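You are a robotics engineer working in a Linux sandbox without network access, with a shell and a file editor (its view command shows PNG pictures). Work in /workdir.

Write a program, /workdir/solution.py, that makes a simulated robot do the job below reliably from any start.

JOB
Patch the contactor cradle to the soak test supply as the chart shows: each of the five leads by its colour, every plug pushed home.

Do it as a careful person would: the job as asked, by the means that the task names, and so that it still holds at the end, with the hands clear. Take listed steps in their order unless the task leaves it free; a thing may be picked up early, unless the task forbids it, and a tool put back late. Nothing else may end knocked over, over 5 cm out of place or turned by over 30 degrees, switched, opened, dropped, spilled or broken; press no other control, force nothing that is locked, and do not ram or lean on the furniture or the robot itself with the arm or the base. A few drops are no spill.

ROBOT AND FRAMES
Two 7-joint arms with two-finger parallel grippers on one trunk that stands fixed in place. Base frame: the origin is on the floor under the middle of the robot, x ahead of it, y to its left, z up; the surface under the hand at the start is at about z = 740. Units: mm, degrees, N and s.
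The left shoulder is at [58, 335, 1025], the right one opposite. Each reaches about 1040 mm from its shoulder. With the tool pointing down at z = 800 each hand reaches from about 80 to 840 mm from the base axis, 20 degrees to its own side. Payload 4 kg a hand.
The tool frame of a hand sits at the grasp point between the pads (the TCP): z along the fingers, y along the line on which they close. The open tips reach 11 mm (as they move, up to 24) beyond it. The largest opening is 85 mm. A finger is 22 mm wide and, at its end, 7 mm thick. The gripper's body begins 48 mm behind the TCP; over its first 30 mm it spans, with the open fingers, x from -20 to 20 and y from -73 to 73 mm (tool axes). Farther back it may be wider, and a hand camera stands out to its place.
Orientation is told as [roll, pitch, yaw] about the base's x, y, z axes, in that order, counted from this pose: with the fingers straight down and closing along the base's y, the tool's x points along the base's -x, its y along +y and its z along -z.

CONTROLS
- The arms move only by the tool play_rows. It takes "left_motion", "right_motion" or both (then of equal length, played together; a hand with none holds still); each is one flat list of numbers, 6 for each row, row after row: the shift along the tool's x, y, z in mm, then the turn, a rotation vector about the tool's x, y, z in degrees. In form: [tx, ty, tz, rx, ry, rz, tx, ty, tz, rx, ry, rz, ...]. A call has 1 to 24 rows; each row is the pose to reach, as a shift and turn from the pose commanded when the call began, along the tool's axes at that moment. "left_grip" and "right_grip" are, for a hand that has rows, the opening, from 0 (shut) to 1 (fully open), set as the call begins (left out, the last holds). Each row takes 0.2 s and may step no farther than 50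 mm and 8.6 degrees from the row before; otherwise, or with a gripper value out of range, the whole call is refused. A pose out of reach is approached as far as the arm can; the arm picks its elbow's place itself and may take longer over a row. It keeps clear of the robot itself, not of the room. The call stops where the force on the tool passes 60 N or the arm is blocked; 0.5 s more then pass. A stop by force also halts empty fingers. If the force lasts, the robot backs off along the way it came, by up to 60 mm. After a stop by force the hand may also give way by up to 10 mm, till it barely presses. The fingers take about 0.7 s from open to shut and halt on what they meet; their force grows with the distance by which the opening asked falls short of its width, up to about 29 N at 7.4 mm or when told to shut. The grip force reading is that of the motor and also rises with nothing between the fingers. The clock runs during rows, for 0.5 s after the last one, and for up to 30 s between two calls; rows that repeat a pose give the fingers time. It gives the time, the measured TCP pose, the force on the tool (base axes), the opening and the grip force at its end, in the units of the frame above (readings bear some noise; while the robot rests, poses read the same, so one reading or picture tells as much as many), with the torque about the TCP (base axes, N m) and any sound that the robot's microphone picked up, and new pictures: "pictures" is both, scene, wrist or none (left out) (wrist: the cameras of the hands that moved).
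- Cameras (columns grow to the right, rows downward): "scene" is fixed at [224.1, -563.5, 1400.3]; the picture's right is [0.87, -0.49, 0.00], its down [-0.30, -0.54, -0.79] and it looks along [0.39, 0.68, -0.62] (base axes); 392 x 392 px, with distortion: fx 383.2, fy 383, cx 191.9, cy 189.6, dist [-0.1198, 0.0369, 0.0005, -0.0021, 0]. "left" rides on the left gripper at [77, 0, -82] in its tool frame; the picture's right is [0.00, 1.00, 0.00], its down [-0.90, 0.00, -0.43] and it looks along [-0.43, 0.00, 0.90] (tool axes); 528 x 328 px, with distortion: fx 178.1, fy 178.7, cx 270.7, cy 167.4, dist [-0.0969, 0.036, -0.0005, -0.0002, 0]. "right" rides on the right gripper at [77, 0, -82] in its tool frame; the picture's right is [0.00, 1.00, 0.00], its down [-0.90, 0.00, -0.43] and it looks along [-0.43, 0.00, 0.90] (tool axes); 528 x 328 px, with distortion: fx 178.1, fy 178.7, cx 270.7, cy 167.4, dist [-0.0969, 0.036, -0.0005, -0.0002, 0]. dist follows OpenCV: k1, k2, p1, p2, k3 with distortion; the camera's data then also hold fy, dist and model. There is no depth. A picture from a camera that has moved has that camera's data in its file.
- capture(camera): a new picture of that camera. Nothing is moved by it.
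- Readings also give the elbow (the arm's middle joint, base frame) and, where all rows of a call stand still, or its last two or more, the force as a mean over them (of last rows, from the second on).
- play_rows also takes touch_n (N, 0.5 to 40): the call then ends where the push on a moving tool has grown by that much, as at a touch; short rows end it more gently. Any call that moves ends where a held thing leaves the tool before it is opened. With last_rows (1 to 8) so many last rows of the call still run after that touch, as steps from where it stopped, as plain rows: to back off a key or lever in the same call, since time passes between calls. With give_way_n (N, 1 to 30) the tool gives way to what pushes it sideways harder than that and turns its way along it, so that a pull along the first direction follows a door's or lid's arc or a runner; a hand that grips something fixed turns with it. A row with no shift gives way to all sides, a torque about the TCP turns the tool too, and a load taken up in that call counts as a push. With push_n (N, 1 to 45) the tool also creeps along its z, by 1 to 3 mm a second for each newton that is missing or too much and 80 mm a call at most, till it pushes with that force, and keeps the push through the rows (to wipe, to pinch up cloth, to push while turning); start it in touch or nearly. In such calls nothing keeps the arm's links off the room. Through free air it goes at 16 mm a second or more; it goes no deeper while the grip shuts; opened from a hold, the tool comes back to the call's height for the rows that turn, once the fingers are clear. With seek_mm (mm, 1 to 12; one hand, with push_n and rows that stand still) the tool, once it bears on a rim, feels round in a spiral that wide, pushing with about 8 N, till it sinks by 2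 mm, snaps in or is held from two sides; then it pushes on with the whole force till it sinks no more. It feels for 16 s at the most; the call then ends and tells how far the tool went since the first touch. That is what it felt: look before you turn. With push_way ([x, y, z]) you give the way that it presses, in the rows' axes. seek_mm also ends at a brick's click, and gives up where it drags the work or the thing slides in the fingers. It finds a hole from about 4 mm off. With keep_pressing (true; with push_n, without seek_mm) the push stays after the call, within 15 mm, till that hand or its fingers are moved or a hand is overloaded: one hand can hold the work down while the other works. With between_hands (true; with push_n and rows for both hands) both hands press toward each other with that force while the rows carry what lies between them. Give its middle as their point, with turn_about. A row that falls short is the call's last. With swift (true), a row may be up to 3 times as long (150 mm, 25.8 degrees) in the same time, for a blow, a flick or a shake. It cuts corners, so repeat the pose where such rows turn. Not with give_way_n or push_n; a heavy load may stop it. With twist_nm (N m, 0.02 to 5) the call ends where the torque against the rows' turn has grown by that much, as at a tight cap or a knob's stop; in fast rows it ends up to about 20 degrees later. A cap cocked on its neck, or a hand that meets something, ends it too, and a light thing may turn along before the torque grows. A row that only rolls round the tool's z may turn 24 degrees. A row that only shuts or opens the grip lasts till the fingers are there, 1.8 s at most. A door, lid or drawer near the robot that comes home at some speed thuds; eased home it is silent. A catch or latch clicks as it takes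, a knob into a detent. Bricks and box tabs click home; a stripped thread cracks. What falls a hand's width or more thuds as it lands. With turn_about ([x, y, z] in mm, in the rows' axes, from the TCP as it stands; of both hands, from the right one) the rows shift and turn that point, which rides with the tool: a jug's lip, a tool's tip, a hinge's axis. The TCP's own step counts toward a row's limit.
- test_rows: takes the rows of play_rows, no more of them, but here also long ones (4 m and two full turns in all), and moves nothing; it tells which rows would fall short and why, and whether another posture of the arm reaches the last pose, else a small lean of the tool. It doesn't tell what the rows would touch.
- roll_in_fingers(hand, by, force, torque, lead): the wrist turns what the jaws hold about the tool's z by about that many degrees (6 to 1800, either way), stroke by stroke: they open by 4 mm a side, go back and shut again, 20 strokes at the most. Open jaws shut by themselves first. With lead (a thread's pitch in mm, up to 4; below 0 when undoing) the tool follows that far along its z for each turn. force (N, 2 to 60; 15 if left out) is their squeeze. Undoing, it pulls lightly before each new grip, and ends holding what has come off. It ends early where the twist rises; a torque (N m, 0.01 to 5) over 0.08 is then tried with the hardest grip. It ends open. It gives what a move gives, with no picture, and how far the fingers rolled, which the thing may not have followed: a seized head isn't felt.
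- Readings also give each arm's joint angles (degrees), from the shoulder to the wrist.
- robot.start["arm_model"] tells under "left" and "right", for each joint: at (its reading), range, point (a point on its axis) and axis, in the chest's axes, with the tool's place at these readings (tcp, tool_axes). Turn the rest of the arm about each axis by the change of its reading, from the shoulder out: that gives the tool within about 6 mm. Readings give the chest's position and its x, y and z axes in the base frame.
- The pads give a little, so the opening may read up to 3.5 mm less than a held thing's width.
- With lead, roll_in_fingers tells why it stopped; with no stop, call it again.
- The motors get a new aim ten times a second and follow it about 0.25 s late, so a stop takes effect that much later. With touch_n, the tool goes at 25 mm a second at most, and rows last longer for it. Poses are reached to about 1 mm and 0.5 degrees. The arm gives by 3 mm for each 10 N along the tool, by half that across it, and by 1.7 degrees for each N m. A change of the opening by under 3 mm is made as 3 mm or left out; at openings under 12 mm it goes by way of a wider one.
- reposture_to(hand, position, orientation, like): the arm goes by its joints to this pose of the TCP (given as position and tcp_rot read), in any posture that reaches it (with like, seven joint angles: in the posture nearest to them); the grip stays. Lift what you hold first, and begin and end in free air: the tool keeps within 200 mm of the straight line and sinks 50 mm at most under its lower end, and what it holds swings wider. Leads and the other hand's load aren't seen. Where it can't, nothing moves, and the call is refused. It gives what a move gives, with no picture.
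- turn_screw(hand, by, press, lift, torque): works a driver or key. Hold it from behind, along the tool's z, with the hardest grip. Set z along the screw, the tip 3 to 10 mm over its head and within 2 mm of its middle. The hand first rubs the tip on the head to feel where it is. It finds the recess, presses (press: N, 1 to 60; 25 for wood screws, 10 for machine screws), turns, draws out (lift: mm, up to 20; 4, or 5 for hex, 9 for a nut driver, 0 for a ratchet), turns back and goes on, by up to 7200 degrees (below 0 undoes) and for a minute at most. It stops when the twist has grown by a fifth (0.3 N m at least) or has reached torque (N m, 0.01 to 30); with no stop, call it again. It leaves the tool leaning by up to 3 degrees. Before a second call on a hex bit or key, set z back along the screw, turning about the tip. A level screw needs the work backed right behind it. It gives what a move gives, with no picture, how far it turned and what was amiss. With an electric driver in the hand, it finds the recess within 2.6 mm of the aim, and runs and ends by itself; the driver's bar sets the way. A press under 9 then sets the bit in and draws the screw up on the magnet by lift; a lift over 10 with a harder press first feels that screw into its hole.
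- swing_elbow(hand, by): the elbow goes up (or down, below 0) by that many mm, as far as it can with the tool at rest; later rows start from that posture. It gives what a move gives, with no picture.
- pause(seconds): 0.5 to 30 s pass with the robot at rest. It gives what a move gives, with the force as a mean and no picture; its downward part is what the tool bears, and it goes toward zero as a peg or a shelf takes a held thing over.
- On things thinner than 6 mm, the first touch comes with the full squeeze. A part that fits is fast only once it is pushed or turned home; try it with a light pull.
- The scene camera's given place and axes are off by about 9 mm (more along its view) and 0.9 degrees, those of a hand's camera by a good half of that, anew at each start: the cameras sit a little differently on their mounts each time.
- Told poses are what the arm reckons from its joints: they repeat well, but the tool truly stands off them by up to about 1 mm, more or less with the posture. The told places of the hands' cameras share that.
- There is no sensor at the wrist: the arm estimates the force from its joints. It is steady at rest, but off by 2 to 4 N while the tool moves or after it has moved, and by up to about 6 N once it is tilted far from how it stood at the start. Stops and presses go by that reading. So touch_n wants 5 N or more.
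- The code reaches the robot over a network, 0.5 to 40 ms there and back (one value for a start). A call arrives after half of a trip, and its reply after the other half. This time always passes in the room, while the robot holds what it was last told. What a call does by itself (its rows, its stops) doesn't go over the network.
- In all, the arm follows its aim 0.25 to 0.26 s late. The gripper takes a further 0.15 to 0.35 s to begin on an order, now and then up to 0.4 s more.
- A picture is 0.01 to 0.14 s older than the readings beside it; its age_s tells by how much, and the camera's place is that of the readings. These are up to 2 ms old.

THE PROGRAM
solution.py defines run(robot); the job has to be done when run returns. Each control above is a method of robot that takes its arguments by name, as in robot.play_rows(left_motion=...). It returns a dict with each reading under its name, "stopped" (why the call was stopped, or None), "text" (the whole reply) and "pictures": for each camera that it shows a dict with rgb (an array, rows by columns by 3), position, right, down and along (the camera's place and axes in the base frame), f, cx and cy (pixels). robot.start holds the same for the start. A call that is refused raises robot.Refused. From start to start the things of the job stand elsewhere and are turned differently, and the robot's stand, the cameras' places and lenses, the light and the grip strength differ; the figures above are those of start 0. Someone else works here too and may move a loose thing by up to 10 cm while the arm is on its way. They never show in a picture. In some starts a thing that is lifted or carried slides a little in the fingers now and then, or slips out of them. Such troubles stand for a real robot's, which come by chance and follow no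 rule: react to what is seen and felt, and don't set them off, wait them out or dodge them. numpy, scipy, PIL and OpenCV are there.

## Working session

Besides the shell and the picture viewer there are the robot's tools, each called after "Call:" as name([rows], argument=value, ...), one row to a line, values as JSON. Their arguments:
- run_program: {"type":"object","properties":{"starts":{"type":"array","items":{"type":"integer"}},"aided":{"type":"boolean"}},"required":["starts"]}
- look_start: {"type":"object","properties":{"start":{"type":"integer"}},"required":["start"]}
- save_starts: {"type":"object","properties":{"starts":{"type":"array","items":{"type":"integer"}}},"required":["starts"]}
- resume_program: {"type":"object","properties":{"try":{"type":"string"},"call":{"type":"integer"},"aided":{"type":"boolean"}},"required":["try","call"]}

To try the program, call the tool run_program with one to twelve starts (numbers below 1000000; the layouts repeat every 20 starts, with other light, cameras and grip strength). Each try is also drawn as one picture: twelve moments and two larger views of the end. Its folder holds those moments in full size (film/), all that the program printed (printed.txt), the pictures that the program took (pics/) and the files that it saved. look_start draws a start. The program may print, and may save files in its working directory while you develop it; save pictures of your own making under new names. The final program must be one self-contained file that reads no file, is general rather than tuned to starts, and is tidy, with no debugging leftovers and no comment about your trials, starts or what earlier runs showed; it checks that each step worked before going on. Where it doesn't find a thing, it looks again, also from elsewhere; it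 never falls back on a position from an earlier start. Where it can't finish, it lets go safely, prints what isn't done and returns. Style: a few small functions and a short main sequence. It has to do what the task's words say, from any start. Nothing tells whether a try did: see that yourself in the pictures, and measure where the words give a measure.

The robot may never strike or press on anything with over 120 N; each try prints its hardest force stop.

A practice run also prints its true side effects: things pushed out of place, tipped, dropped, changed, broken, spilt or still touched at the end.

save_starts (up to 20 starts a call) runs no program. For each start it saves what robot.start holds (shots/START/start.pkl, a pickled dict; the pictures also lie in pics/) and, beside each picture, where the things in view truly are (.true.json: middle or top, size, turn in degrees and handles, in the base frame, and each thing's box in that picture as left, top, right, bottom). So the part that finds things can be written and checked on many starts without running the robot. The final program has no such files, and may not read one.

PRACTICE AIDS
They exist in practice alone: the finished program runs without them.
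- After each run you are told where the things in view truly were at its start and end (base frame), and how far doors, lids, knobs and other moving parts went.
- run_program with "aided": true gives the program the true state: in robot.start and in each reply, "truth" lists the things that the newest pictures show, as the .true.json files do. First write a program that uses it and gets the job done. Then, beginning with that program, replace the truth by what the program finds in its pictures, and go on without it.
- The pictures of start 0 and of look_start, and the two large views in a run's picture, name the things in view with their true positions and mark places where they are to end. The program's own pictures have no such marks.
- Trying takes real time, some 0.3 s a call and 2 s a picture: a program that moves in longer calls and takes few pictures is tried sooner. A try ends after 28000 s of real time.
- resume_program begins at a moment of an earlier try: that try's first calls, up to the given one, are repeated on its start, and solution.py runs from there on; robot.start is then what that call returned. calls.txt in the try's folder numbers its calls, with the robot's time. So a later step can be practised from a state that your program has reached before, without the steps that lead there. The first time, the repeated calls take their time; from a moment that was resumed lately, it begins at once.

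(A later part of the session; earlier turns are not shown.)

View /workdir/v/a.png

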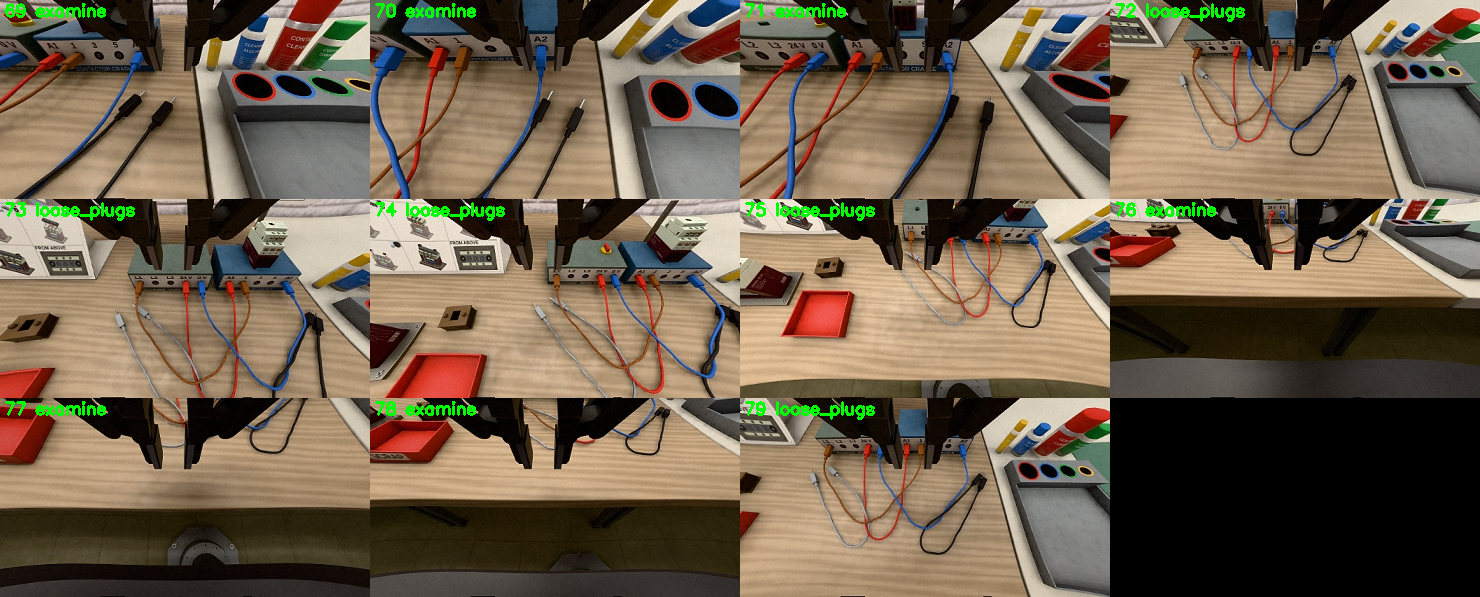

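```bash
cd /workdir && wc -l main.py debug.py && sed -n 1,420p main.py
```

```text
  798 main.py
   95 debug.py
  893 total
"""Patch the contactor cradle to the soak test supply with the five leads.

A tool pose is [x, y, z, roll, pitch, yaw]. A plug is [x, y, z, yaw, pitch]: the middle of its body and the way its
pin points. A socket or a box is [x, y, z, yaw]: the middle of its face and the yaw of a plug in it.
"""
from copy import copy
from functools import cached_property
from itertools import product

import cv2
import numpy as np
from scipy.optimize import least_squares
from scipy.spatial.transform import Rotation

# The chart: lead colour -> (supply socket, cradle socket); and the sockets as labelled from left to right.
CHART = {"brown": ("L1", "1"), "red": ("24 V", "A1"), "blue": ("0 V", "A2"), "black": ("L2", "3"), "grey": ("L3", "5")}
LABELS = {"supply": ("L1", "L2", "L3", "24 V", "0 V"), "cradle": ("A1", "1", "3", "5", "A2")}
COLOURS = tuple(CHART)

BENCH_Z = 740.0
SOCKET_PITCH, SOCKET_HEIGHT, SOCKET_DISC = 36.0, 38.0, 15.5
PLUG_HALF, PLUG_FRONT, PLUG_TIP = 6.5, 15.0, 33.0
PLUG_BLOCKS = (-PLUG_FRONT, PLUG_FRONT, PLUG_HALF), (-25, -PLUG_FRONT, 3.2), (-36, -25, 1.7)  # body, sleeve, cord
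ENTERED, HOME = 5.5, 3.0  # a pin this deep is in its hole; a plug that shows no wider gap is home
TOLERANCE, BLOCKED = 14.0, 1000.0  # of hindrance in the fingers' way
SIDE_TABLE = -225.0  # this far right of the boxes' middle the wood gives way to a grey top
TILT, OPENING, SAFE_Z = 12.0, 22.0, 840.0
SURVEY_POSES = ((110, 90, 75, -30, 12), (100, 60, 45, 0, 25), (90, 0, 90, 0, 0), (100, -60, 45, 0, 25),
                (110, -90, 75, 30, 12), (80, 0, 62, 0, 12))  # back, aside, height, yaw, tilt
UP = np.array([0.0, 0.0, 1.0])

# Points on the outline of the gripper and its camera, in the tool frame.
GRIPPER = np.array([(i * x, j * y, z) for i, j in product((-1, 0, 1), repeat=2) for x, y, z in (
    (11, 18, 24), (12, 23, -6), (16, 27, -14), (20, 42, -21), (20, 55, -46), (25, 68, -66), (40, 68, -100))]
    + list(product((60, 105), (-25, 25), (-60, -100))))


class Trouble(Exception):
    """A step did not work."""


def require(condition, complaint):
    if not condition:
        raise Trouble(complaint)


def turn(axes, *angles):
    return Rotation.from_euler(axes, angles[0] if len(angles) == 1 else angles, degrees=True).as_matrix()


def heading(yaw):
    return turn("z", yaw)[:, 0]


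def bearing(vector):
    return np.degrees(np.arctan2(vector[1], vector[0]))


def tool_pose(position, yaw, tilt=TILT):
    return np.r_[position, 0.0, -tilt, yaw]


def shifted(pose, shift):
    return np.r_[pose[:3] + shift, pose[3:]]


def tool_axes(pose):
    return turn("xyz", *pose[3:]) * [-1, 1, -1]


def plug_axes(plug):
    return turn("yz", -plug[4], plug[3])


def apart(one, other):
    return np.linalg.norm(one[:2] - other[:2])


def ramp(values, low, high):
    return np.clip((values - low) / (high - low), 0, 1)


def grid(*ranges):
    return np.stack(np.meshgrid(*ranges, indexing="ij"), -1)


# ---------------------------------------------------------------- cameras and hands

class View:
    """A picture with its camera model, corrected by the camera's seat on the hand."""

    def __init__(self, picture, mount=np.zeros(6), bench=None, pose=None):
        self.picture, self.rgb, self.bench, self.pose = picture, picture["rgb"].astype(np.float32), bench, pose
        axes = np.stack([picture["right"], picture["down"], picture["along"]], 1)
        self.origin = picture["position"] + axes @ mount[:3]
        self.axes = axes @ Rotation.from_rotvec(mount[3:], degrees=True).as_matrix()
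        self.matrix = np.array([[picture["f"], 0, picture["cx"]], [0, picture["fy"], picture["cy"]], [0, 0, 1]])
        self.dist = np.asarray(picture["dist"], float)

    def project(self, points):
        local = (np.asarray(points) - self.origin) @ self.axes
        depth = np.maximum(local[..., 2], 1.0)
        x, y = local[..., 0] / depth, local[..., 1] / depth
        k1, k2, p1, p2, k3 = self.dist
        r = np.minimum(x * x + y * y, 9.0)
        gain = 1 + r * (k1 + r * (k2 + r * k3))
        u = x * gain + 2 * p1 * x * y + p2 * (r + 2 * x * x)
        v = y * gain + p1 * (r + 2 * y * y) + 2 * p2 * x * y
        return np.stack([u, v], -1) * np.diag(self.matrix)[:2] + self.matrix[:2, 2]

    def on_plane(self, pixels, point, normal):
        pixels = np.asarray(pixels, float).reshape(-1, 1, 2)
        flat = cv2.undistortPointsIter(pixels, self.matrix, self.dist, None, None, (3, 30, 1e-6))[:, 0]
        rays = np.c_[flat, np.ones(len(flat))] @ self.axes.T
        return self.origin + rays * ((point - self.origin) @ normal / (rays @ normal))[:, None]

    def sample(self, layers, points):
        """The layers' values where these points show; NaN outside the picture."""
        pixels = self.project(points).astype(np.float32).reshape(len(points), -1, 2)
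        values = [cv2.remap(layer, pixels, None, cv2.INTER_LINEAR, borderValue=np.nan) for layer in cv2.split(layers)]
        return np.stack(values, -1).reshape(*np.shape(points)[:-1], -1)

    @cached_property
    def shades(self):
        """How much each pixel short of the fingertips looks like each lead, judged against the bench nearby."""
        rows = int(self.project(self.pose[:3] + tool_axes(self.pose) @ [11, 0, 24])[1]) - 1
        tone = np.log((self.rgb[:rows] + 6) / (self.bench + 6))
        red, green, blue = cv2.split(tone)
        wood = (abs(red - green - 0.03) < 0.1) & (abs(green - blue - 0.1) < 0.2) & (red > -1.1)
        wood = cv2.erode(wood.astype(np.float32), None)[..., None]
        local = cv2.GaussianBlur(tone * wood, None, 10) / (cv2.GaussianBlur(wood, None, 10)[..., None] + 0.002)
        red, green, blue = cv2.split(tone - local)
        light = np.maximum(red, blue)
        yellowish = ramp(green - blue - 0.8 * (red - green), -0.05, 0.05)
        fringe = np.maximum(cv2.dilate(ramp(blue - red, 0.55, 0.75), None, iterations=2),
                            cv2.dilate(ramp(light, -0.9, -1.0), None))
        shades = {"red": ramp(red - green, 0.2, 0.7) * (1 - yellowish),
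                  "brown": ramp(red - blue + 0.6 * np.minimum(red, 0), 0.15, 0.6) * yellowish * ramp(green, 0, -0.12),
                  "blue": ramp(blue - red, 0.5, 1.1), "grey": ramp(blue - red, 0.1, 0.3) * (1 - fringe)}
        shades = {colour: shade * ramp(light, -1.3, -0.9) for colour, shade in shades.items()}
        shades["black"] = np.clip(ramp(light, -0.45, -1.0) - sum(shades.values()), 0, 1)
        return cv2.merge([shades[colour] for colour in COLOURS])

    def outline(self, plug, start, end, half):
        """The corners in the picture of a square block along a plug's axis."""
        corners = self.project(plug[:3] + list(product((start, end), (-half, half), (-half, half))) @ plug_axes(plug).T)
        return corners[cv2.convexHull(corners.astype(np.float32), returnPoints=False)[:, 0]]

    def without(self, colour, plugs):
        """The same view with these plugs and their pins rubbed out of its shades."""
        view, mask = copy(self), np.zeros(self.shades.shape[:2], np.uint8)
        for plug in plugs:
            cv2.fillConvexPoly(mask, self.outline(plug, -20, PLUG_TIP, PLUG_HALF + 2).round().astype(np.int32), 1)
        view.shades = self.shades * (1 - mask[..., None] * np.isin(COLOURS, (colour, "grey"))).astype(np.float32)
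        return view


class Hand:
    """One arm, with what its camera has learnt: its seat, the bench's colour and the boxes' places."""

    def __init__(self, robot, name):
        self.robot, self.name, self.side = robot, name, 1 if name == "left" else -1
        self.reply, self.mount, self.bench, self.boxes = robot.start, np.zeros(6), None, {}
        self.aim, self.rest = self.pose, tool_pose([380, 480 * self.side, 1030], 60 * self.side, 0)

    def read(self, what):
        return np.array(self.reply[f"{self.name}_{what}"])

    def unwound(self, pose):
        """The same pose, with its yaw counted the way round that this wrist can turn."""
        return np.r_[pose[:5], self.side * ((self.side * pose[5] + 110) % 360 - 110)]

    @property
    def pose(self):
        return self.unwound(np.r_[self.read("position"), self.read("tcp_rot")])

    @property
    def middle(self):
        return np.mean(list(self.boxes.values()), axis=0)

    def place(self, points):
        """Points told along the boxes' axes, from the middle of their faces."""
        return (points[..., :3] - self.middle[:3]) @ turn("z", self.middle[3])

    def socket(self, label):
        name = next(name for name, labels in LABELS.items() if label in labels)
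        return np.r_[box_sockets(self.boxes[name])[LABELS[name].index(label)], self.boxes[name][3]]

    def play(self, poses, opening=None, **options):
        """Play these poses as rows, counted from the pose last commanded."""
        axes = tool_axes(self.aim)
        options[f"{self.name}_motion"] = np.ravel([
            np.r_[(pose - self.aim)[:3] @ axes, Rotation.from_matrix(axes.T @ tool_axes(pose)).as_rotvec(degrees=True)]
            for pose in poses]).tolist()
        if opening is not None:
            options[f"{self.name}_grip"] = opening / 85.0
        self.reply = self.robot.play_rows(**options)
        self.aim = self.pose if self.reply["stopped"] else poses[-1]

    def move(self, goal, step=40.0, **options):
        """Go in a straight line; returns whether the tool got there."""
        goal = self.unwound(goal)
        count = np.ceil(max(np.linalg.norm((goal - self.aim)[:3]) / step, np.abs(goal - self.aim)[3:].sum() / 8, 1))
        path = np.r_[np.linspace(self.aim, goal, int(count) + 1)[1:], [goal]]
        for part in np.array_split(path, len(path) // 22 + 1):
            self.play(part, **options)
            if self.reply["stopped"] or np.abs(self.pose - self.aim).max() > 6:
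                self.aim = self.pose
                return False
            self.aim = self.aim + 0.25 * (self.pose - self.aim)  # keeps the reckoning from drifting
        return True

    def shift(self, by, **options):
        return self.move(shifted(self.aim, by), **options)

    def grip(self, opening):
        self.play([self.aim], opening)
        return self.read("width")

    def rise(self, height=SAFE_Z):
        if self.aim[2] < height - 5:
            self.shift(UP * (height - self.aim[2]))

    def park(self):
        self.rise(900)
        self.move(self.rest, step=48)

    def unfold(self):
        """Take the posture with the elbow out, in which the wrist can turn freely over the bench."""
        self.move(np.r_[self.rest[0], self.pose[1], self.rest[2] + 30, self.pose[3:]])
        self.reply = self.robot.reposture_to(hand=self.name, position=self.rest[:3].tolist(),
                                             orientation=self.rest[3:].tolist(), like=[-55, 12, -40, 100, 8, 72, 137])
        self.aim = self.pose

    def look(self, pose=None, **options):
        if pose is not None:
            self.rise(min(SAFE_Z, pose[2]))
            self.move(np.r_[pose[0], self.side * max(self.side * pose[1], -260), pose[2:]], **options)
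        return View(self.robot.capture(camera=self.name)["pictures"][self.name], self.mount, self.bench, self.pose)

    def facing(self, offset, yaw=0.0, tilt=TILT, origin=None):
        """A pose given along the boxes' axes, from the middle of their faces or from a socket."""
        origin = self.middle if origin is None else origin
        return tool_pose(origin[:3] + turn("z", origin[3]) @ offset, origin[3] + yaw, tilt)


# ---------------------------------------------------------------- finding the sockets

def dark_discs(view):
    """Outlines of the dark ellipses on a light ground."""
    grey = view.rgb.mean(2)
    ground = cv2.morphologyEx(grey, cv2.MORPH_CLOSE, cv2.getStructuringElement(cv2.MORPH_ELLIPSE, (31, 31)))
    fine = cv2.resize(grey / (ground + 1), None, fx=4, fy=4, interpolation=cv2.INTER_CUBIC)
    found = []
    for level in (0.55, 0.45, 0.65):
        for outline in cv2.findContours((fine < level).astype(np.uint8), cv2.RETR_LIST, cv2.CHAIN_APPROX_NONE)[0]:
            if 40 < len(outline) < 500 and cv2.contourArea(outline, True) < -150:
                centre, size, angle = cv2.fitEllipse(outline)
                offsets = (outline[:, 0] - centre) @ turn("z", angle)[:2, :2]
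                outline = (outline[:, 0] + 0.5) / 4 - 0.5
                if (np.linalg.norm(offsets / np.maximum(size, 1) * 2, axis=1).std() < 0.05
                        and all(np.linalg.norm(outline.mean(0) - other.mean(0)) > 3 for other in found)):
                    found.append(outline)
    return found


def disc_centre(view, outline, point, normal):
    """The middle of an outline laid on an upright face, if it has a socket's size there."""
    across = np.cross(UP, normal)
    offset = view.on_plane(outline, point, normal) - point
    (a, b), size, _ = cv2.fitEllipse(np.c_[offset @ across, offset[:, 2]].astype(np.float32))
    return point + a * across + b * UP if np.abs(np.array(size) - SOCKET_DISC).max() < 3 else None


def box_sockets(box):
    return box[:3] + np.outer(np.arange(2, -3, -1) * SOCKET_PITCH, heading(box[3] + 90))


def in_boxes(boxes, points, margin=0.0):
    """Whether the points lie in a box, in the controls on the supply or in the contactor on the cradle."""
    inside = False
    for name, box in boxes.items():
        depth, across, height = np.moveaxis((points - box[:3]) @ turn("z", box[3]), -1, 0)
        for front, half, top in ((0, 106, 33), (15, 30, 125) if name == "cradle" else (25, 90, 60)):
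            inside = inside | (depth > front - margin) & (abs(across) < half + margin) & (height < top + margin)
    return inside


def find_boxes(view):
    """Rows of five sockets, told apart by the colour of the box's top."""
    outlines = dark_discs(view)
    level = UP * (BENCH_Z + SOCKET_HEIGHT)
    points = np.array([view.on_plane(outline.mean(0), level, UP)[0] for outline in outlines])
    boxes = {}
    for left, right in product(points, repeat=2):
        span = left - right
        if span[1] < 100 or abs(np.linalg.norm(span) - 4 * SOCKET_PITCH) > 14:
            continue
        box = np.r_[(left + right) / 2, bearing(span) - 90]
        gaps = np.linalg.norm(np.linspace(left, right, 5)[:, None] - points, axis=2)
        if gaps.min(1).max() < 4 and all(disc_centre(view, outlines[i], points[i], heading(box[3])) is not None
                                         for i in gaps.argmin(1)):
            top = np.linspace(left, right, 40) + 32 * UP + 15 * heading(box[3])
            _, green, blue = np.nanmedian(view.sample(view.rgb, top), axis=0)
            boxes["cradle" if blue > 1.1 * green else "supply"] = box
    return boxes


def search_boxes(hand):
    boxes = {}
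    for x, y in ((440, -30), (440, -130), (440, 100), (390, 0), (470, -80), (470, 50), (390, 130), (390, -130)):
        boxes.update(find_boxes(hand.look(tool_pose([x, y, 930], 0, 28), opening=85)))
        if len(boxes) == 2:
            return boxes
    raise Trouble("the sockets were not found")


def sight_sockets(view, boxes):
    """The free sockets in a view, as (box, index, pixel)."""
    seen = []
    for outline, (name, box) in product(dark_discs(view), boxes.items()):
        centre = disc_centre(view, outline, box[:3], heading(box[3]))
        if centre is not None:
            gaps = np.linalg.norm((box_sockets(box) - centre) * [1, 1, 0.5], axis=1)
            if gaps.min() < 17:
                seen.append((name, gaps.argmin(), view.project(centre)))
    return seen


def finger_offset(view, rgb, pose):
    """How far beside the tool's axis the middle between the fingers shows."""
    across, edges = np.arange(12, 24.5, 0.1), []
    for side in (1, -1):
        points = pose[:3] + grid([11], side * across, np.arange(12, 20))[0] @ tool_axes(pose).T
        profile = cv2.GaussianBlur(view.sample(rgb, points).mean((1, 2)), (1, 31), 0)[:, 0]
        edges.append(side * across[np.gradient(profile).argmax()])
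    return np.mean(edges)


def fit_boxes(pictures, mount, boxes):
    """The camera's seat and the boxes' places that explain best where the sockets show."""
    sights = [(picture, sight_sockets(View(picture, mount), boxes)) for picture in pictures]
    require(all(sum(sight[0] == name for _, seen in sights for sight in seen) >= 4 for name in boxes),
            "too few sockets could be measured")

    def unpack(values):
        return values[:6], dict(zip(boxes, values[6:].reshape(-1, 4)))

    def errors(values):
        seat, guess = unpack(values)
        out = [seat / [30, 30, 30, 3, 3, 3], [box[2] - BENCH_Z - SOCKET_HEIGHT for box in guess.values()]]
        for picture, seen in sights:
            view = View(picture, seat)
            out += [view.project(box_sockets(guess[name])[index]) - pixel for name, index, pixel in seen]
        return np.concatenate(out)

    return unpack(least_squares(errors, np.r_[mount, np.ravel(list(boxes.values()))], loss="soft_l1").x)


def survey(hand, boxes):
    """Note the bench's colour, and measure the boxes and the camera's seat against this hand's fingers."""
    hand.boxes = boxes
    views = [hand.look(hand.facing([-170, hand.side * aside, 90], tilt=0), opening=OPENING) for aside in (85, 60, 35)]
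    bench = hand.middle[:3] + grid(np.arange(-260, -130, 4), np.arange(-100, 100, 4), [-SOCKET_HEIGHT])
    hand.bench = np.nanmedian([view.sample(view.rgb, bench) for view in views], axis=(0, 1, 2, 3))
    pictures = [hand.look(hand.facing([-back, hand.side * aside, height], hand.side * yaw, tilt), opening=85).picture
                for back, aside, height, yaw, tilt in SURVEY_POSES]
    mount, boxes = fit_boxes(pictures, *fit_boxes(pictures, hand.mount, boxes))
    offset = finger_offset(View(views[0].picture, mount), np.max([view.rgb for view in views], axis=0), views[0].pose)
    hand.mount = mount - [offset, 0, 0, 0, 0, 0]
    hand.boxes = {name: shifted(box, -offset * heading(box[3] + 90)) for name, box in boxes.items()}


# ---------------------------------------------------------------- finding plugs and cords

def shades_at(views, hand, points):
    """Each view's lead shades at these points; NaN where the fingers or the boxes are in line with them."""
    out = []
    for view in views:
        shades = view.sample(view.shades, points)
        rays = (view.origin - points) / (view.origin - points)[..., 2:]
        for rise in (BENCH_Z - 2 - points[..., 2:], 25, 60):
            shades[in_boxes(hand.boxes, points + rise * rays)] = np.nan
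        shades[hand.place(points)[..., 1] < SIDE_TABLE, COLOURS.index("grey")] = 0
        out.append(shades)
    return np.array(out)


def plug_template(yaw):
    """Weights, on a 2 mm raster, that favour a plug's body with its cord behind it and nothing around it."""
    along, aside = np.moveaxis(grid(*[np.arange(-46, 47, 2)] * 2) @ turn("z", yaw)[:2, :2], -1, 0)
    template = 0
    for start, end, inner, outer, weight in ((-13, 13, -9, 5, 1), (-40, -18, -9, 3, 0.4), (21, 45, -9, 9, -0.8),
                                             (-30, 20, 13, 19, -0.8), (-45, -24, 6, 12, -0.4)):
        part = (ramp(along, start - 1, start + 1) * ramp(along, end + 1, end - 1)
                * ramp(abs(aside), inner - 1, inner + 1) * ramp(abs(aside), outer + 1, outer - 1))
        template = template + weight * part / part.sum()
    return template


def find_plugs(views, hand, colour, centre, reach):
    """What looks like plugs of this colour on the bench around a place, as (score, plug), the clearest first."""
    points = grid(*[np.arange(c - r, c + r, 2.0) for c, r in zip(centre, reach)], [BENCH_Z + PLUG_HALF])[:, :, 0]
    seen = shades_at(views, hand, points)[..., COLOURS.index(colour)]
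    shade = (np.nansum(seen, 0) / np.maximum(np.isfinite(seen).sum(0), 1)).astype(np.float32)
    yaws = np.arange(-180, 180, 10)
    scores = np.stack([cv2.filter2D(shade, -1, plug_template(yaw)) for yaw in yaws], -1)
    best, found = scores.max(-1), []
    while best.max() > 0.45:
        at = np.unravel_index(best.argmax(), best.shape)
        plug = np.r_[points[at], yaws[scores[at].argmax()], 0]
        found.append((best[at], plug))
        best[(abs((points - points[at]) @ plug_axes(plug)) < [35, 11, 1]).all(-1)] = 0
    return found


def block_cover(view, pixels, plug, start, end, half):
    """How much a square block along the plug's axis covers each pixel."""
    outline = view.outline(plug, start, end, half)
    edges = np.roll(outline, -1, 0) - outline
```

```bash
cd /workdir && sed -n 420,900p main.py
```

```text
    edges = np.roll(outline, -1, 0) - outline
    normals = np.c_[edges[:, 1], -edges[:, 0]] / np.linalg.norm(edges, axis=1)[:, None]
    return ramp((pixels @ normals.T - (outline * normals).sum(1)).max(1), 1.2, -1.2)


def fit_plug(views, colour, guess, spread, span=(-38, 38)):
    """Match a plug's outline to the views; returns it with its misfit. The rows of spread are its ways to move."""
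    patches = []
    for view in views:
        pixels = grid(np.arange(view.shades.shape[1]), np.arange(len(view.shades))).reshape(-1, 2)
        pixels = pixels[block_cover(view, pixels, guess, *span, 11) > 0]
        shades = dict(zip(COLOURS, view.shades[pixels[:, 1], pixels[:, 0]].T))
        clear = np.maximum(1 - sum(shade for name, shade in shades.items() if name not in (colour, "grey")), 0)
        patches.append((view, pixels, shades[colour], shades["grey"], clear))

    def errors(values):
        plug, out = guess + values @ spread, [values]
        for view, pixels, own, metal, clear in patches:
            body = np.max([block_cover(view, pixels, plug, *block) for block in PLUG_BLOCKS], axis=0)
            pin = block_cover(view, pixels, plug, PLUG_FRONT, PLUG_TIP, 1.5) * (1 - body)
            out += [clear * (body + pin - own)] if colour == "grey" else [clear * (1 - metal) * (body - own),
                                                                          clear * (pin - metal)]
        return np.concatenate(out)

    fit = least_squares(errors, np.zeros(len(spread)), max_nfev=25)
    return guess + fit.x @ spread, fit.cost


def lead_points(views, hand, centre):
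    """The points around a place at which all views agree on a lead, as rows of x, y, z and the colour's index."""
    heights = BENCH_Z + np.arange(-6, 66, 3)
    points = grid(np.arange(-130, 90, 2) + centre[0], np.arange(-120, 120, 2) + centre[1], heights)
    seen = shades_at(views, hand, points)
    solid = np.where(np.isfinite(seen).sum(0) > 1, np.fmin.reduce(seen), 0)
    i, j, colour = np.nonzero(solid[:, :, 2:].max(2) > 0.5)
    weight = solid[i, j, :, colour] ** 3
    return np.c_[points[i, j, 0, :2], weight @ heights / weight.sum(1), colour]


def loose_plugs(hand, colour, count, seated, doubts):
    """Look over the bench, from more places if need be, for that many plugs; places in doubt come last."""
    found = []
    for places in (((-150, -60, 0), (-90, 90, 12)), ((-110, 200, 12), (-200, 160, 0)),
                   ((-110, -160, 12), (-220, -120, 0))):
        views = [hand.look(hand.facing([x, y, 170], tilt=tilt), opening=OPENING).without(colour, seated)
                 for x, y, tilt in places]
        for score, plug in find_plugs(views, hand, colour, hand.middle[:2] + [-160, 40], (200, 310)):
            found.append((score - 0.12 * sum(apart(plug, doubt) < 20 for doubt in doubts), plug))
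        found.sort(key=lambda pair: -pair[0])
        found = [pair for i, pair in enumerate(found) if all(apart(pair[1], other) > 12 for _, other in found[:i])]
        if sum(score > 0.75 for score, _ in found) >= count:
            break
    return [plug for _, plug in found[:count]]


def examine(hand, colour, place):
    """Look closely from three sides; returns the plug as it lies now, and the leads around it."""
    ahead, across, _ = hand.place(place)
    views = [hand.look(hand.facing([min(ahead + dx, -40), np.clip(across + dy, -290, 370), 55], tilt=tilt),
                       opening=OPENING) for dx, dy, tilt in ((-12, -55, 23), (55, 0, -5), (-12, 55, 23))]
    guesses = [plug for _, plug in find_plugs(views, hand, colour, place[:2], (80, 80)) if apart(plug, place) < 22]
    require(guesses, "the plug is not where it was seen")
    plug, _ = min((fit_plug(views, colour, guesses[0] + [0, 0, 0, way, 0], np.diag([5, 5, 2, 10, 5]))
                   for way in (0, 180)), key=lambda fit: fit[1])
    if abs(plug[4]) < 4.5 and plug[2] < BENCH_Z + PLUG_HALF + 1.5:
        flat = np.r_[plug[:2], BENCH_Z + PLUG_HALF, plug[3], 0]
        plug, _ = fit_plug(views, colour, flat, np.diag([5, 5, 0, 10, 0]))
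    return plug, lead_points([view.without(colour, [plug]) for view in views], hand, plug)


def seated_plug(socket, gap=0.0):
    return np.r_[socket[:3] - (PLUG_FRONT + 1 + gap) * heading(socket[3]), socket[3], 0]


def seat_gap(hand, colour, label):
    """How far the plug in this socket stands out from home; None if there is no plug of this colour."""
    socket = hand.socket(label)
    views = [hand.look(hand.facing([-20, aside, 68], origin=socket, tilt=5), opening=OPENING) for aside in (-18, 18)]
    home, way, gaps = seated_plug(socket), heading(socket[3]), np.arange(-4, 22)
    rear = home[:3] - np.outer(gaps, way)[:, None] + grid(
        np.arange(-14, -2, 2), (-4.5, 4.5), [0]).reshape(-1, 3) @ plug_axes(home).T
    fill = np.nan_to_num([view.sample(view.shades, rear)[..., COLOURS.index(colour)] for view in views]).mean((0, 2))
    free = [box_sockets(hand.boxes[name])[i] for view in views for name, i, _ in sight_sockets(view, hand.boxes)]
    if fill.max() < 0.45 or any(apart(socket, other) < 1 for other in free):
        return None
    guess = seated_plug(socket, max(gaps[fill > 0.85 * fill.max()].max() - 3, 0))
    spread = np.array([np.r_[3 * way, 0, 0], np.r_[0.3 * heading(socket[3] + 90), 0, 0]])
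    return (home - fit_plug(views, colour, guess, spread, span=(-26, -10))[0])[:3] @ way


# ---------------------------------------------------------------- handling

def hindrance(hand, pose, points, half_width=19):
    """How much is in the fingers' way on going down to this pose; cords flat on the bench count little."""
    if in_boxes(hand.boxes, pose[:3] + GRIPPER @ tool_axes(pose).T, margin=3).any():
        return BLOCKED
    tip = pose[:3] + tool_axes(pose) @ [0, 0, 24]
    along, aside, height = ((points[:, :3] - tip) @ turn("z", pose[5])).T
    flare = 0.22 * np.maximum(height, 0)
    under = (along < 13) & (along > -13 - flare) & (abs(aside) < half_width + flare)
    return np.sum(under * (0.05 + ramp(height, -4, 2)))


def grasp_pose(plug, along=0.0, higher=0.0):
    return tool_pose(plug[:3] + plug_axes(plug) @ [along - 7, 0, 21 + higher], plug[3], TILT + plug[4])


def ways_in(hand, plug, others):
    """Ways to grip a plug, as (hindrance, where to come down, pose): from above, or sliding cords out of the way."""
    for along, higher in product((0, 3, -3, -6), (0, 3)):
        pose = grasp_pose(plug, along, higher)
        yield hindrance(hand, pose, others) + 0.3 * abs(along) + 0.5 * higher, pose, pose
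    pose = grasp_pose(plug, 0, 2)
    for back, aside in product((0, 15, 30, 45), (0, 14, -14, 26, -26, 38, -38)):
        entry = shifted(pose, plug_axes(plug) @ [-back, aside, 11 if aside else 0])
        stays = others[(others[:, 2] < entry[2] - 22) | (hand.place(others)[:, 0] > -50)]
        path = np.linspace(entry, np.r_[pose[:2], entry[2:]], 3)
        cost = max(hindrance(hand, step, stays) + 0.1 * hindrance(hand, step, others) for step in [*path, pose])
        yield hindrance(hand, entry, others) + cost + 2 + np.hypot(back, aside) / 20, entry, pose


def seated_points(plugs):
    """Points on the tops of plugs that stick in their sockets, in the form of lead points."""
    top = grid(np.arange(-25, 15, 2), np.arange(-6, 7, 2), [0]).reshape(-1, 3)
    return [np.r_[plug[:3] + plug_axes(plug) @ point, -1] for plug in plugs for point in top]


def without_lead(points, colour, line):
    """The points that do not belong to the lead running along this line."""
    near = np.linalg.norm(points[:, None, :2] - line[:, :2], axis=2).min(1) < 11
    return points[~(near & (points[:, 3] == COLOURS.index(colour)))]


def trace_cord(points, colour, plug):
    """Follow a lead from its plug's pin backwards, in steps of 5 mm; rows of x, y, z and yaw."""
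    own = points[points[:, 3] == COLOURS.index(colour), :3]
    line = [np.r_[plug[:3] + along * plug_axes(plug)[:, 0], plug[3]] for along in range(20, -26, -5)]
    while len(line) < 32:
        yaws = line[-1][3] + np.arange(-24, 25, 4)
        ahead = line[-1][:3] - np.array([np.outer((5, 10, 15, 20), heading(yaw)) for yaw in yaws])
        support = np.exp(-np.sum((ahead[:, :, None, :2] - own[:, :2]) ** 2, axis=-1) / 8).sum(2)
        best = np.minimum(support, 5).dot((2, 1.5, 1, 1)).argmax()
        if support[best].sum() < 2.5:
            break
        near = np.linalg.norm(own[:, :2] - ahead[best, 0, :2], axis=1) < 5
        line.append(np.r_[ahead[best, 0, :2], np.median(own[near, 2]) if near.any() else line[-1][2], yaws[best]])
    return np.array(line)


def go_down(hand, entry, pose, opening=OPENING):
    """Come down at the entry, slide over to the pose and down to it, feeling the way."""
    require(hand.move(shifted(entry, UP * (SAFE_Z - entry[2])), opening=opening), "the place is out of reach")
    hand.move(shifted(entry, UP * 35), step=25)
    for step in [pose] if entry is pose else [entry, np.r_[pose[:2], entry[2:]], pose]:
        hand.move(step, step=5, touch_n=8)
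        require(np.abs(hand.pose - hand.unwound(step)).max() < 4.5, "something is in the fingers' way")


def tug(hand, line, others):
    """Take a lead by its cord and draw its plug out to a clearer place."""
    def hold(point):
        return tool_pose([*point[:2], BENCH_Z + 25.5], hand.side * ((hand.side * point[3] + 50) % 180 - 50), 0)

    require(len(line) > 12, "the cord was not found")
    index = min(range(12, len(line)), key=lambda i: hindrance(hand, hold(line[i]), others, 16) + 0.15 * i)
    pose = hold(line[index])
    require(hindrance(hand, pose, others, 16) < BLOCKED, "the cord is too near the boxes")

    def outcome(drag):
        distance, bend = drag
        yaw = line[index, 3] + bend
        track = np.r_[line[:index], [np.r_[line[index, :3] - heading(yaw) * d, yaw] for d in range(0, distance + 1, 5)]]
        end = track[4 + distance // 5]
        swept = max(hindrance(hand, shifted(hold(point), UP * 8), others, 9) for point in track[index::2])
        outside = np.maximum(abs(hand.place(track[-1])[:2] - [-140, 35]) - [130, 265], 0).sum()
        return hindrance(hand, grasp_pose(np.r_[end[:2], BENCH_Z + PLUG_HALF, end[3], 0]), others, 24) + (
            0.3 * swept + outside + distance / 25 + abs(bend) / 30)

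    distance, bend = min(product((35, 50, 65, 80), range(-60, 61, 20)), key=outcome)
    go_down(hand, pose, pose, opening=16)
    require(0.8 < hand.grip(0) < 3.8, "the fingers did not close on the cord alone")
    hand.shift(UP * 8)
    hand.move(tool_pose(hand.aim[:3] - distance * heading(line[index, 3] + bend), pose[5] + bend, 0), step=5, touch_n=9)
    hand.shift(UP * -5)
    hand.grip(16)


def holding(hand):
    return abs(hand.read("width") - 2 * PLUG_HALF) < 1.5


def grasp(hand, plug, entry, pose):
    """Grip a plug; returns the place of its pin's tip in the tool frame."""
    go_down(hand, entry, pose)
    hand.grip(0)
    require(holding(hand), "the fingers did not close on the plug alone")
    along, _, height = (plug[:3] - hand.pose[:3]) @ plug_axes(plug)
    return plug_axes(plug) @ [along + PLUG_TIP, 0, height] @ tool_axes(hand.pose)


def push(hand, socket, tip, first):
    """Push the held plug on till it is home or stuck; returns how deep its pin is and whether it snapped."""
    way, idle, snapped = heading(socket[3]), hand.read("force"), False
    for stride in [first] + [4] * 15:
        hand.play([shifted(hand.aim, ahead * way) for ahead in range(2, stride + 1, 2)])
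        depth = (hand.pose[:3] + tool_axes(hand.pose) @ tip - socket[:3]) @ way
        limit = 9 if depth < ENTERED else 12 if snapped else 48
        snapped = snapped or "snap" in hand.reply["text"]
        if hand.reply["stopped"] or depth > 23 or (idle - hand.read("force")) @ way > limit:
            break
    hand.play(np.linspace(hand.aim, np.r_[hand.pose[:3], hand.aim[3:]], 6)[1:])
    return depth, snapped


def insert(hand, label, tip):
    """Bring the held plug to its socket and push it in, feeling for the hole if the pin meets the rim."""
    socket = hand.socket(label)
    axes = tool_axes(hand.facing([0, 0, 0], origin=socket))

    def before(gap, aside=0.0, above=0.0):
        return shifted(hand.facing([-gap, aside, above], origin=socket), -axes @ tip)

    require(hand.move(before(50, 0, 35), step=15), "the plug could not be carried to its socket")
    hand.move(before(12, 0, 14), step=15)
    for aside, above in ((0, 0), (0, 2.7), (0, -2.7), (2.3, 1.3), (-2.3, 1.3), (2.3, -1.3), (-2.3, -1.3),
                         (0, 5.4), (0, -5.4)):
        require(hand.move(before(10, aside, above), step=8), "the way to the socket is blocked")
        hand.move(before(6, aside, above))
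        require(holding(hand), "the plug slipped out")
        depth, _ = push(hand, socket, tip, 12)
        if depth > ENTERED:
            return
        hand.move(before(8, aside, above), step=8)
    raise Trouble("the hole was not found")


def put_back(hand, pose):
    """Lay a held plug down where it was taken."""
    if holding(hand):
        hand.shift(-25 * heading(hand.aim[5]), step=10)
        hand.rise()
        pose = shifted(pose, -20 * heading(pose[5]))
        if hand.move(shifted(pose, UP * (SAFE_Z - pose[2])), step=15):
            hand.move(shifted(pose, UP * 45), step=15)
        hand.shift(UP * (pose[2] + 2 - hand.aim[2]), step=5, touch_n=6)


def let_go(hand):
    hand.grip(OPENING)
    hand.shift(40 * UP - 8 * heading(hand.aim[5]), step=15)


def plug_in(hand, plug, entry, pose, label):
    tip = grasp(hand, plug, entry, pose)
    back, aside, _ = (entry - pose)[:3] @ turn("z", plug[3])
    hand.shift(turn("z", plug[3]) @ [min(back, 0) / 2 - 35, aside, 3], step=10)  # out from under any cord
    hand.rise()
    try:
        insert(hand, label, tip)
    except Trouble:
        put_back(hand, pose)
        raise
    let_go(hand)


def press_home(hand, label, gap):
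    plug = seated_plug(hand.socket(label), gap)
    pose = grasp_pose(plug, -3)
    push(hand, hand.socket(label), grasp(hand, plug, pose, pose), 4)
    let_go(hand)


# ---------------------------------------------------------------- the job

def strain(hand, place):
    """How awkward it is for a hand to hold a plug at this place: mostly the stretch of its arm."""
    pose = hand.unwound(tool_pose(place[:3] + 20 * UP, place[3]))
    wrist = pose[:3] - 310 * tool_axes(pose)[:, 2]
    return np.linalg.norm(wrist - [58, 335 * hand.side, 1025]) + 8 * max(-hand.side * pose[5] - 35, 0)


class Job:
    def __init__(self, robot):
        self.hands = [Hand(robot, "left"), Hand(robot, "right")]
        self.hand = self.hands[1]
        self.gaps = {label: None for labels in CHART.values() for label in labels}
        self.doubts, self.tolerance = [], TOLERANCE

    def prepare(self):
        for hand in self.hands:
            hand.unfold()
        survey(self.hand, search_boxes(self.hand))
        survey(self.use(self.hands[0]), self.hands[1].boxes)

    def use(self, hand):
        if hand is not self.hand:
            self.hand.park()
            self.hand = hand
        return hand

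    def best_hand(self, *places):
        """The hand that reaches these places best, with a leaning to the one at work."""
        return self.use(min(self.hands, key=lambda hand: max(520, *(strain(hand, place) for place in places))
                            - 20 * (hand is self.hand)))

    def inspect(self, colour, label):
        if strain(self.hand, self.hand.socket(label)) > 660:
            self.best_hand(self.hand.socket(label))
        self.gaps[label] = seat_gap(self.hand, colour, label)

    def missing(self, colour):
        return [label for label in CHART[colour] if self.gaps[label] is None or self.gaps[label] > HOME]

    def seated(self, labels):
        return [seated_plug(self.hand.socket(label)) for label in labels if self.gaps[label] is not None]

    def next_plug(self, colour):
        """A plug and its socket: the left plug goes to the left box, and first the one that leaves its mate."""
        labels = sorted(self.missing(colour), key=lambda label: -self.hand.socket(label)[1])
        plugs = loose_plugs(self.hand, colour, len(labels), self.seated(CHART[colour]), self.doubts)
        plugs.sort(key=lambda plug: -plug[1])
        require(plugs, "no loose plug was found")
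        pairs = list(zip(plugs, labels))
        outward = [(self.hand.socket(label) - plug[:4])[1] * side for (plug, label), side in zip(pairs, (1, -1))]
        return pairs[np.argmin([abs(way) + BLOCKED * (way < -25) for way in outward])]

    def advance(self, colour):
        """Seat one plug of a lead, or draw it clear if more than the tolerance is in the fingers' way."""
        for label in self.missing(colour):
            if self.gaps[label] is not None:
                gap, self.gaps[label] = self.gaps[label], None
                press_home(self.best_hand(self.hand.socket(label)), label, gap)
                return self.inspect(colour, label)
        place, label = self.next_plug(colour)
        hand = self.best_hand(place, self.hand.socket(label))
        self.doubts.append(place)
        plug, points = examine(hand, colour, place)
        line = trace_cord(points, colour, plug)
        others = np.vstack([without_lead(points, colour, line), *seated_points(self.seated(self.gaps))])
        cost, entry, pose = min(ways_in(hand, plug, others), key=lambda way: way[0])
        if cost > self.tolerance:
            self.tolerance = max(self.tolerance, 6) + 8
            return tug(hand, line, others)
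        self.tolerance -= 9
        plug_in(hand, plug, entry, pose, label)
        self.tolerance = TOLERANCE
        self.inspect(colour, label)

    def patch(self, colour):
        self.doubts, self.tolerance = [], TOLERANCE
        for _ in range(10):
            if not self.missing(colour):
                return
            try:
                self.advance(colour)
            except Trouble as trouble:
                print(f"{colour} lead: {trouble}")
                self.hand.grip(OPENING)
            self.hand.rise()


def run(robot):
    job = Job(robot)
    try:
        job.prepare()
        for _ in range(3):
            for colour in CHART:
                job.patch(colour)
            for label, colour in sorted(((label, colour) for colour in CHART for label in CHART[colour]),
                                        key=lambda pair: -job.hand.side * job.hand.socket(pair[0])[1]):
                job.inspect(colour, label)
            if not any(job.missing(colour) for colour in CHART):
                break
    except (Trouble, robot.Refused) as trouble:
        print(f"Stopped: {trouble}")
    job.hand.park()
    for colour in CHART:
        for label in job.missing(colour):
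            print(f"Not done: the {colour} lead is not home in socket {label}.")
```

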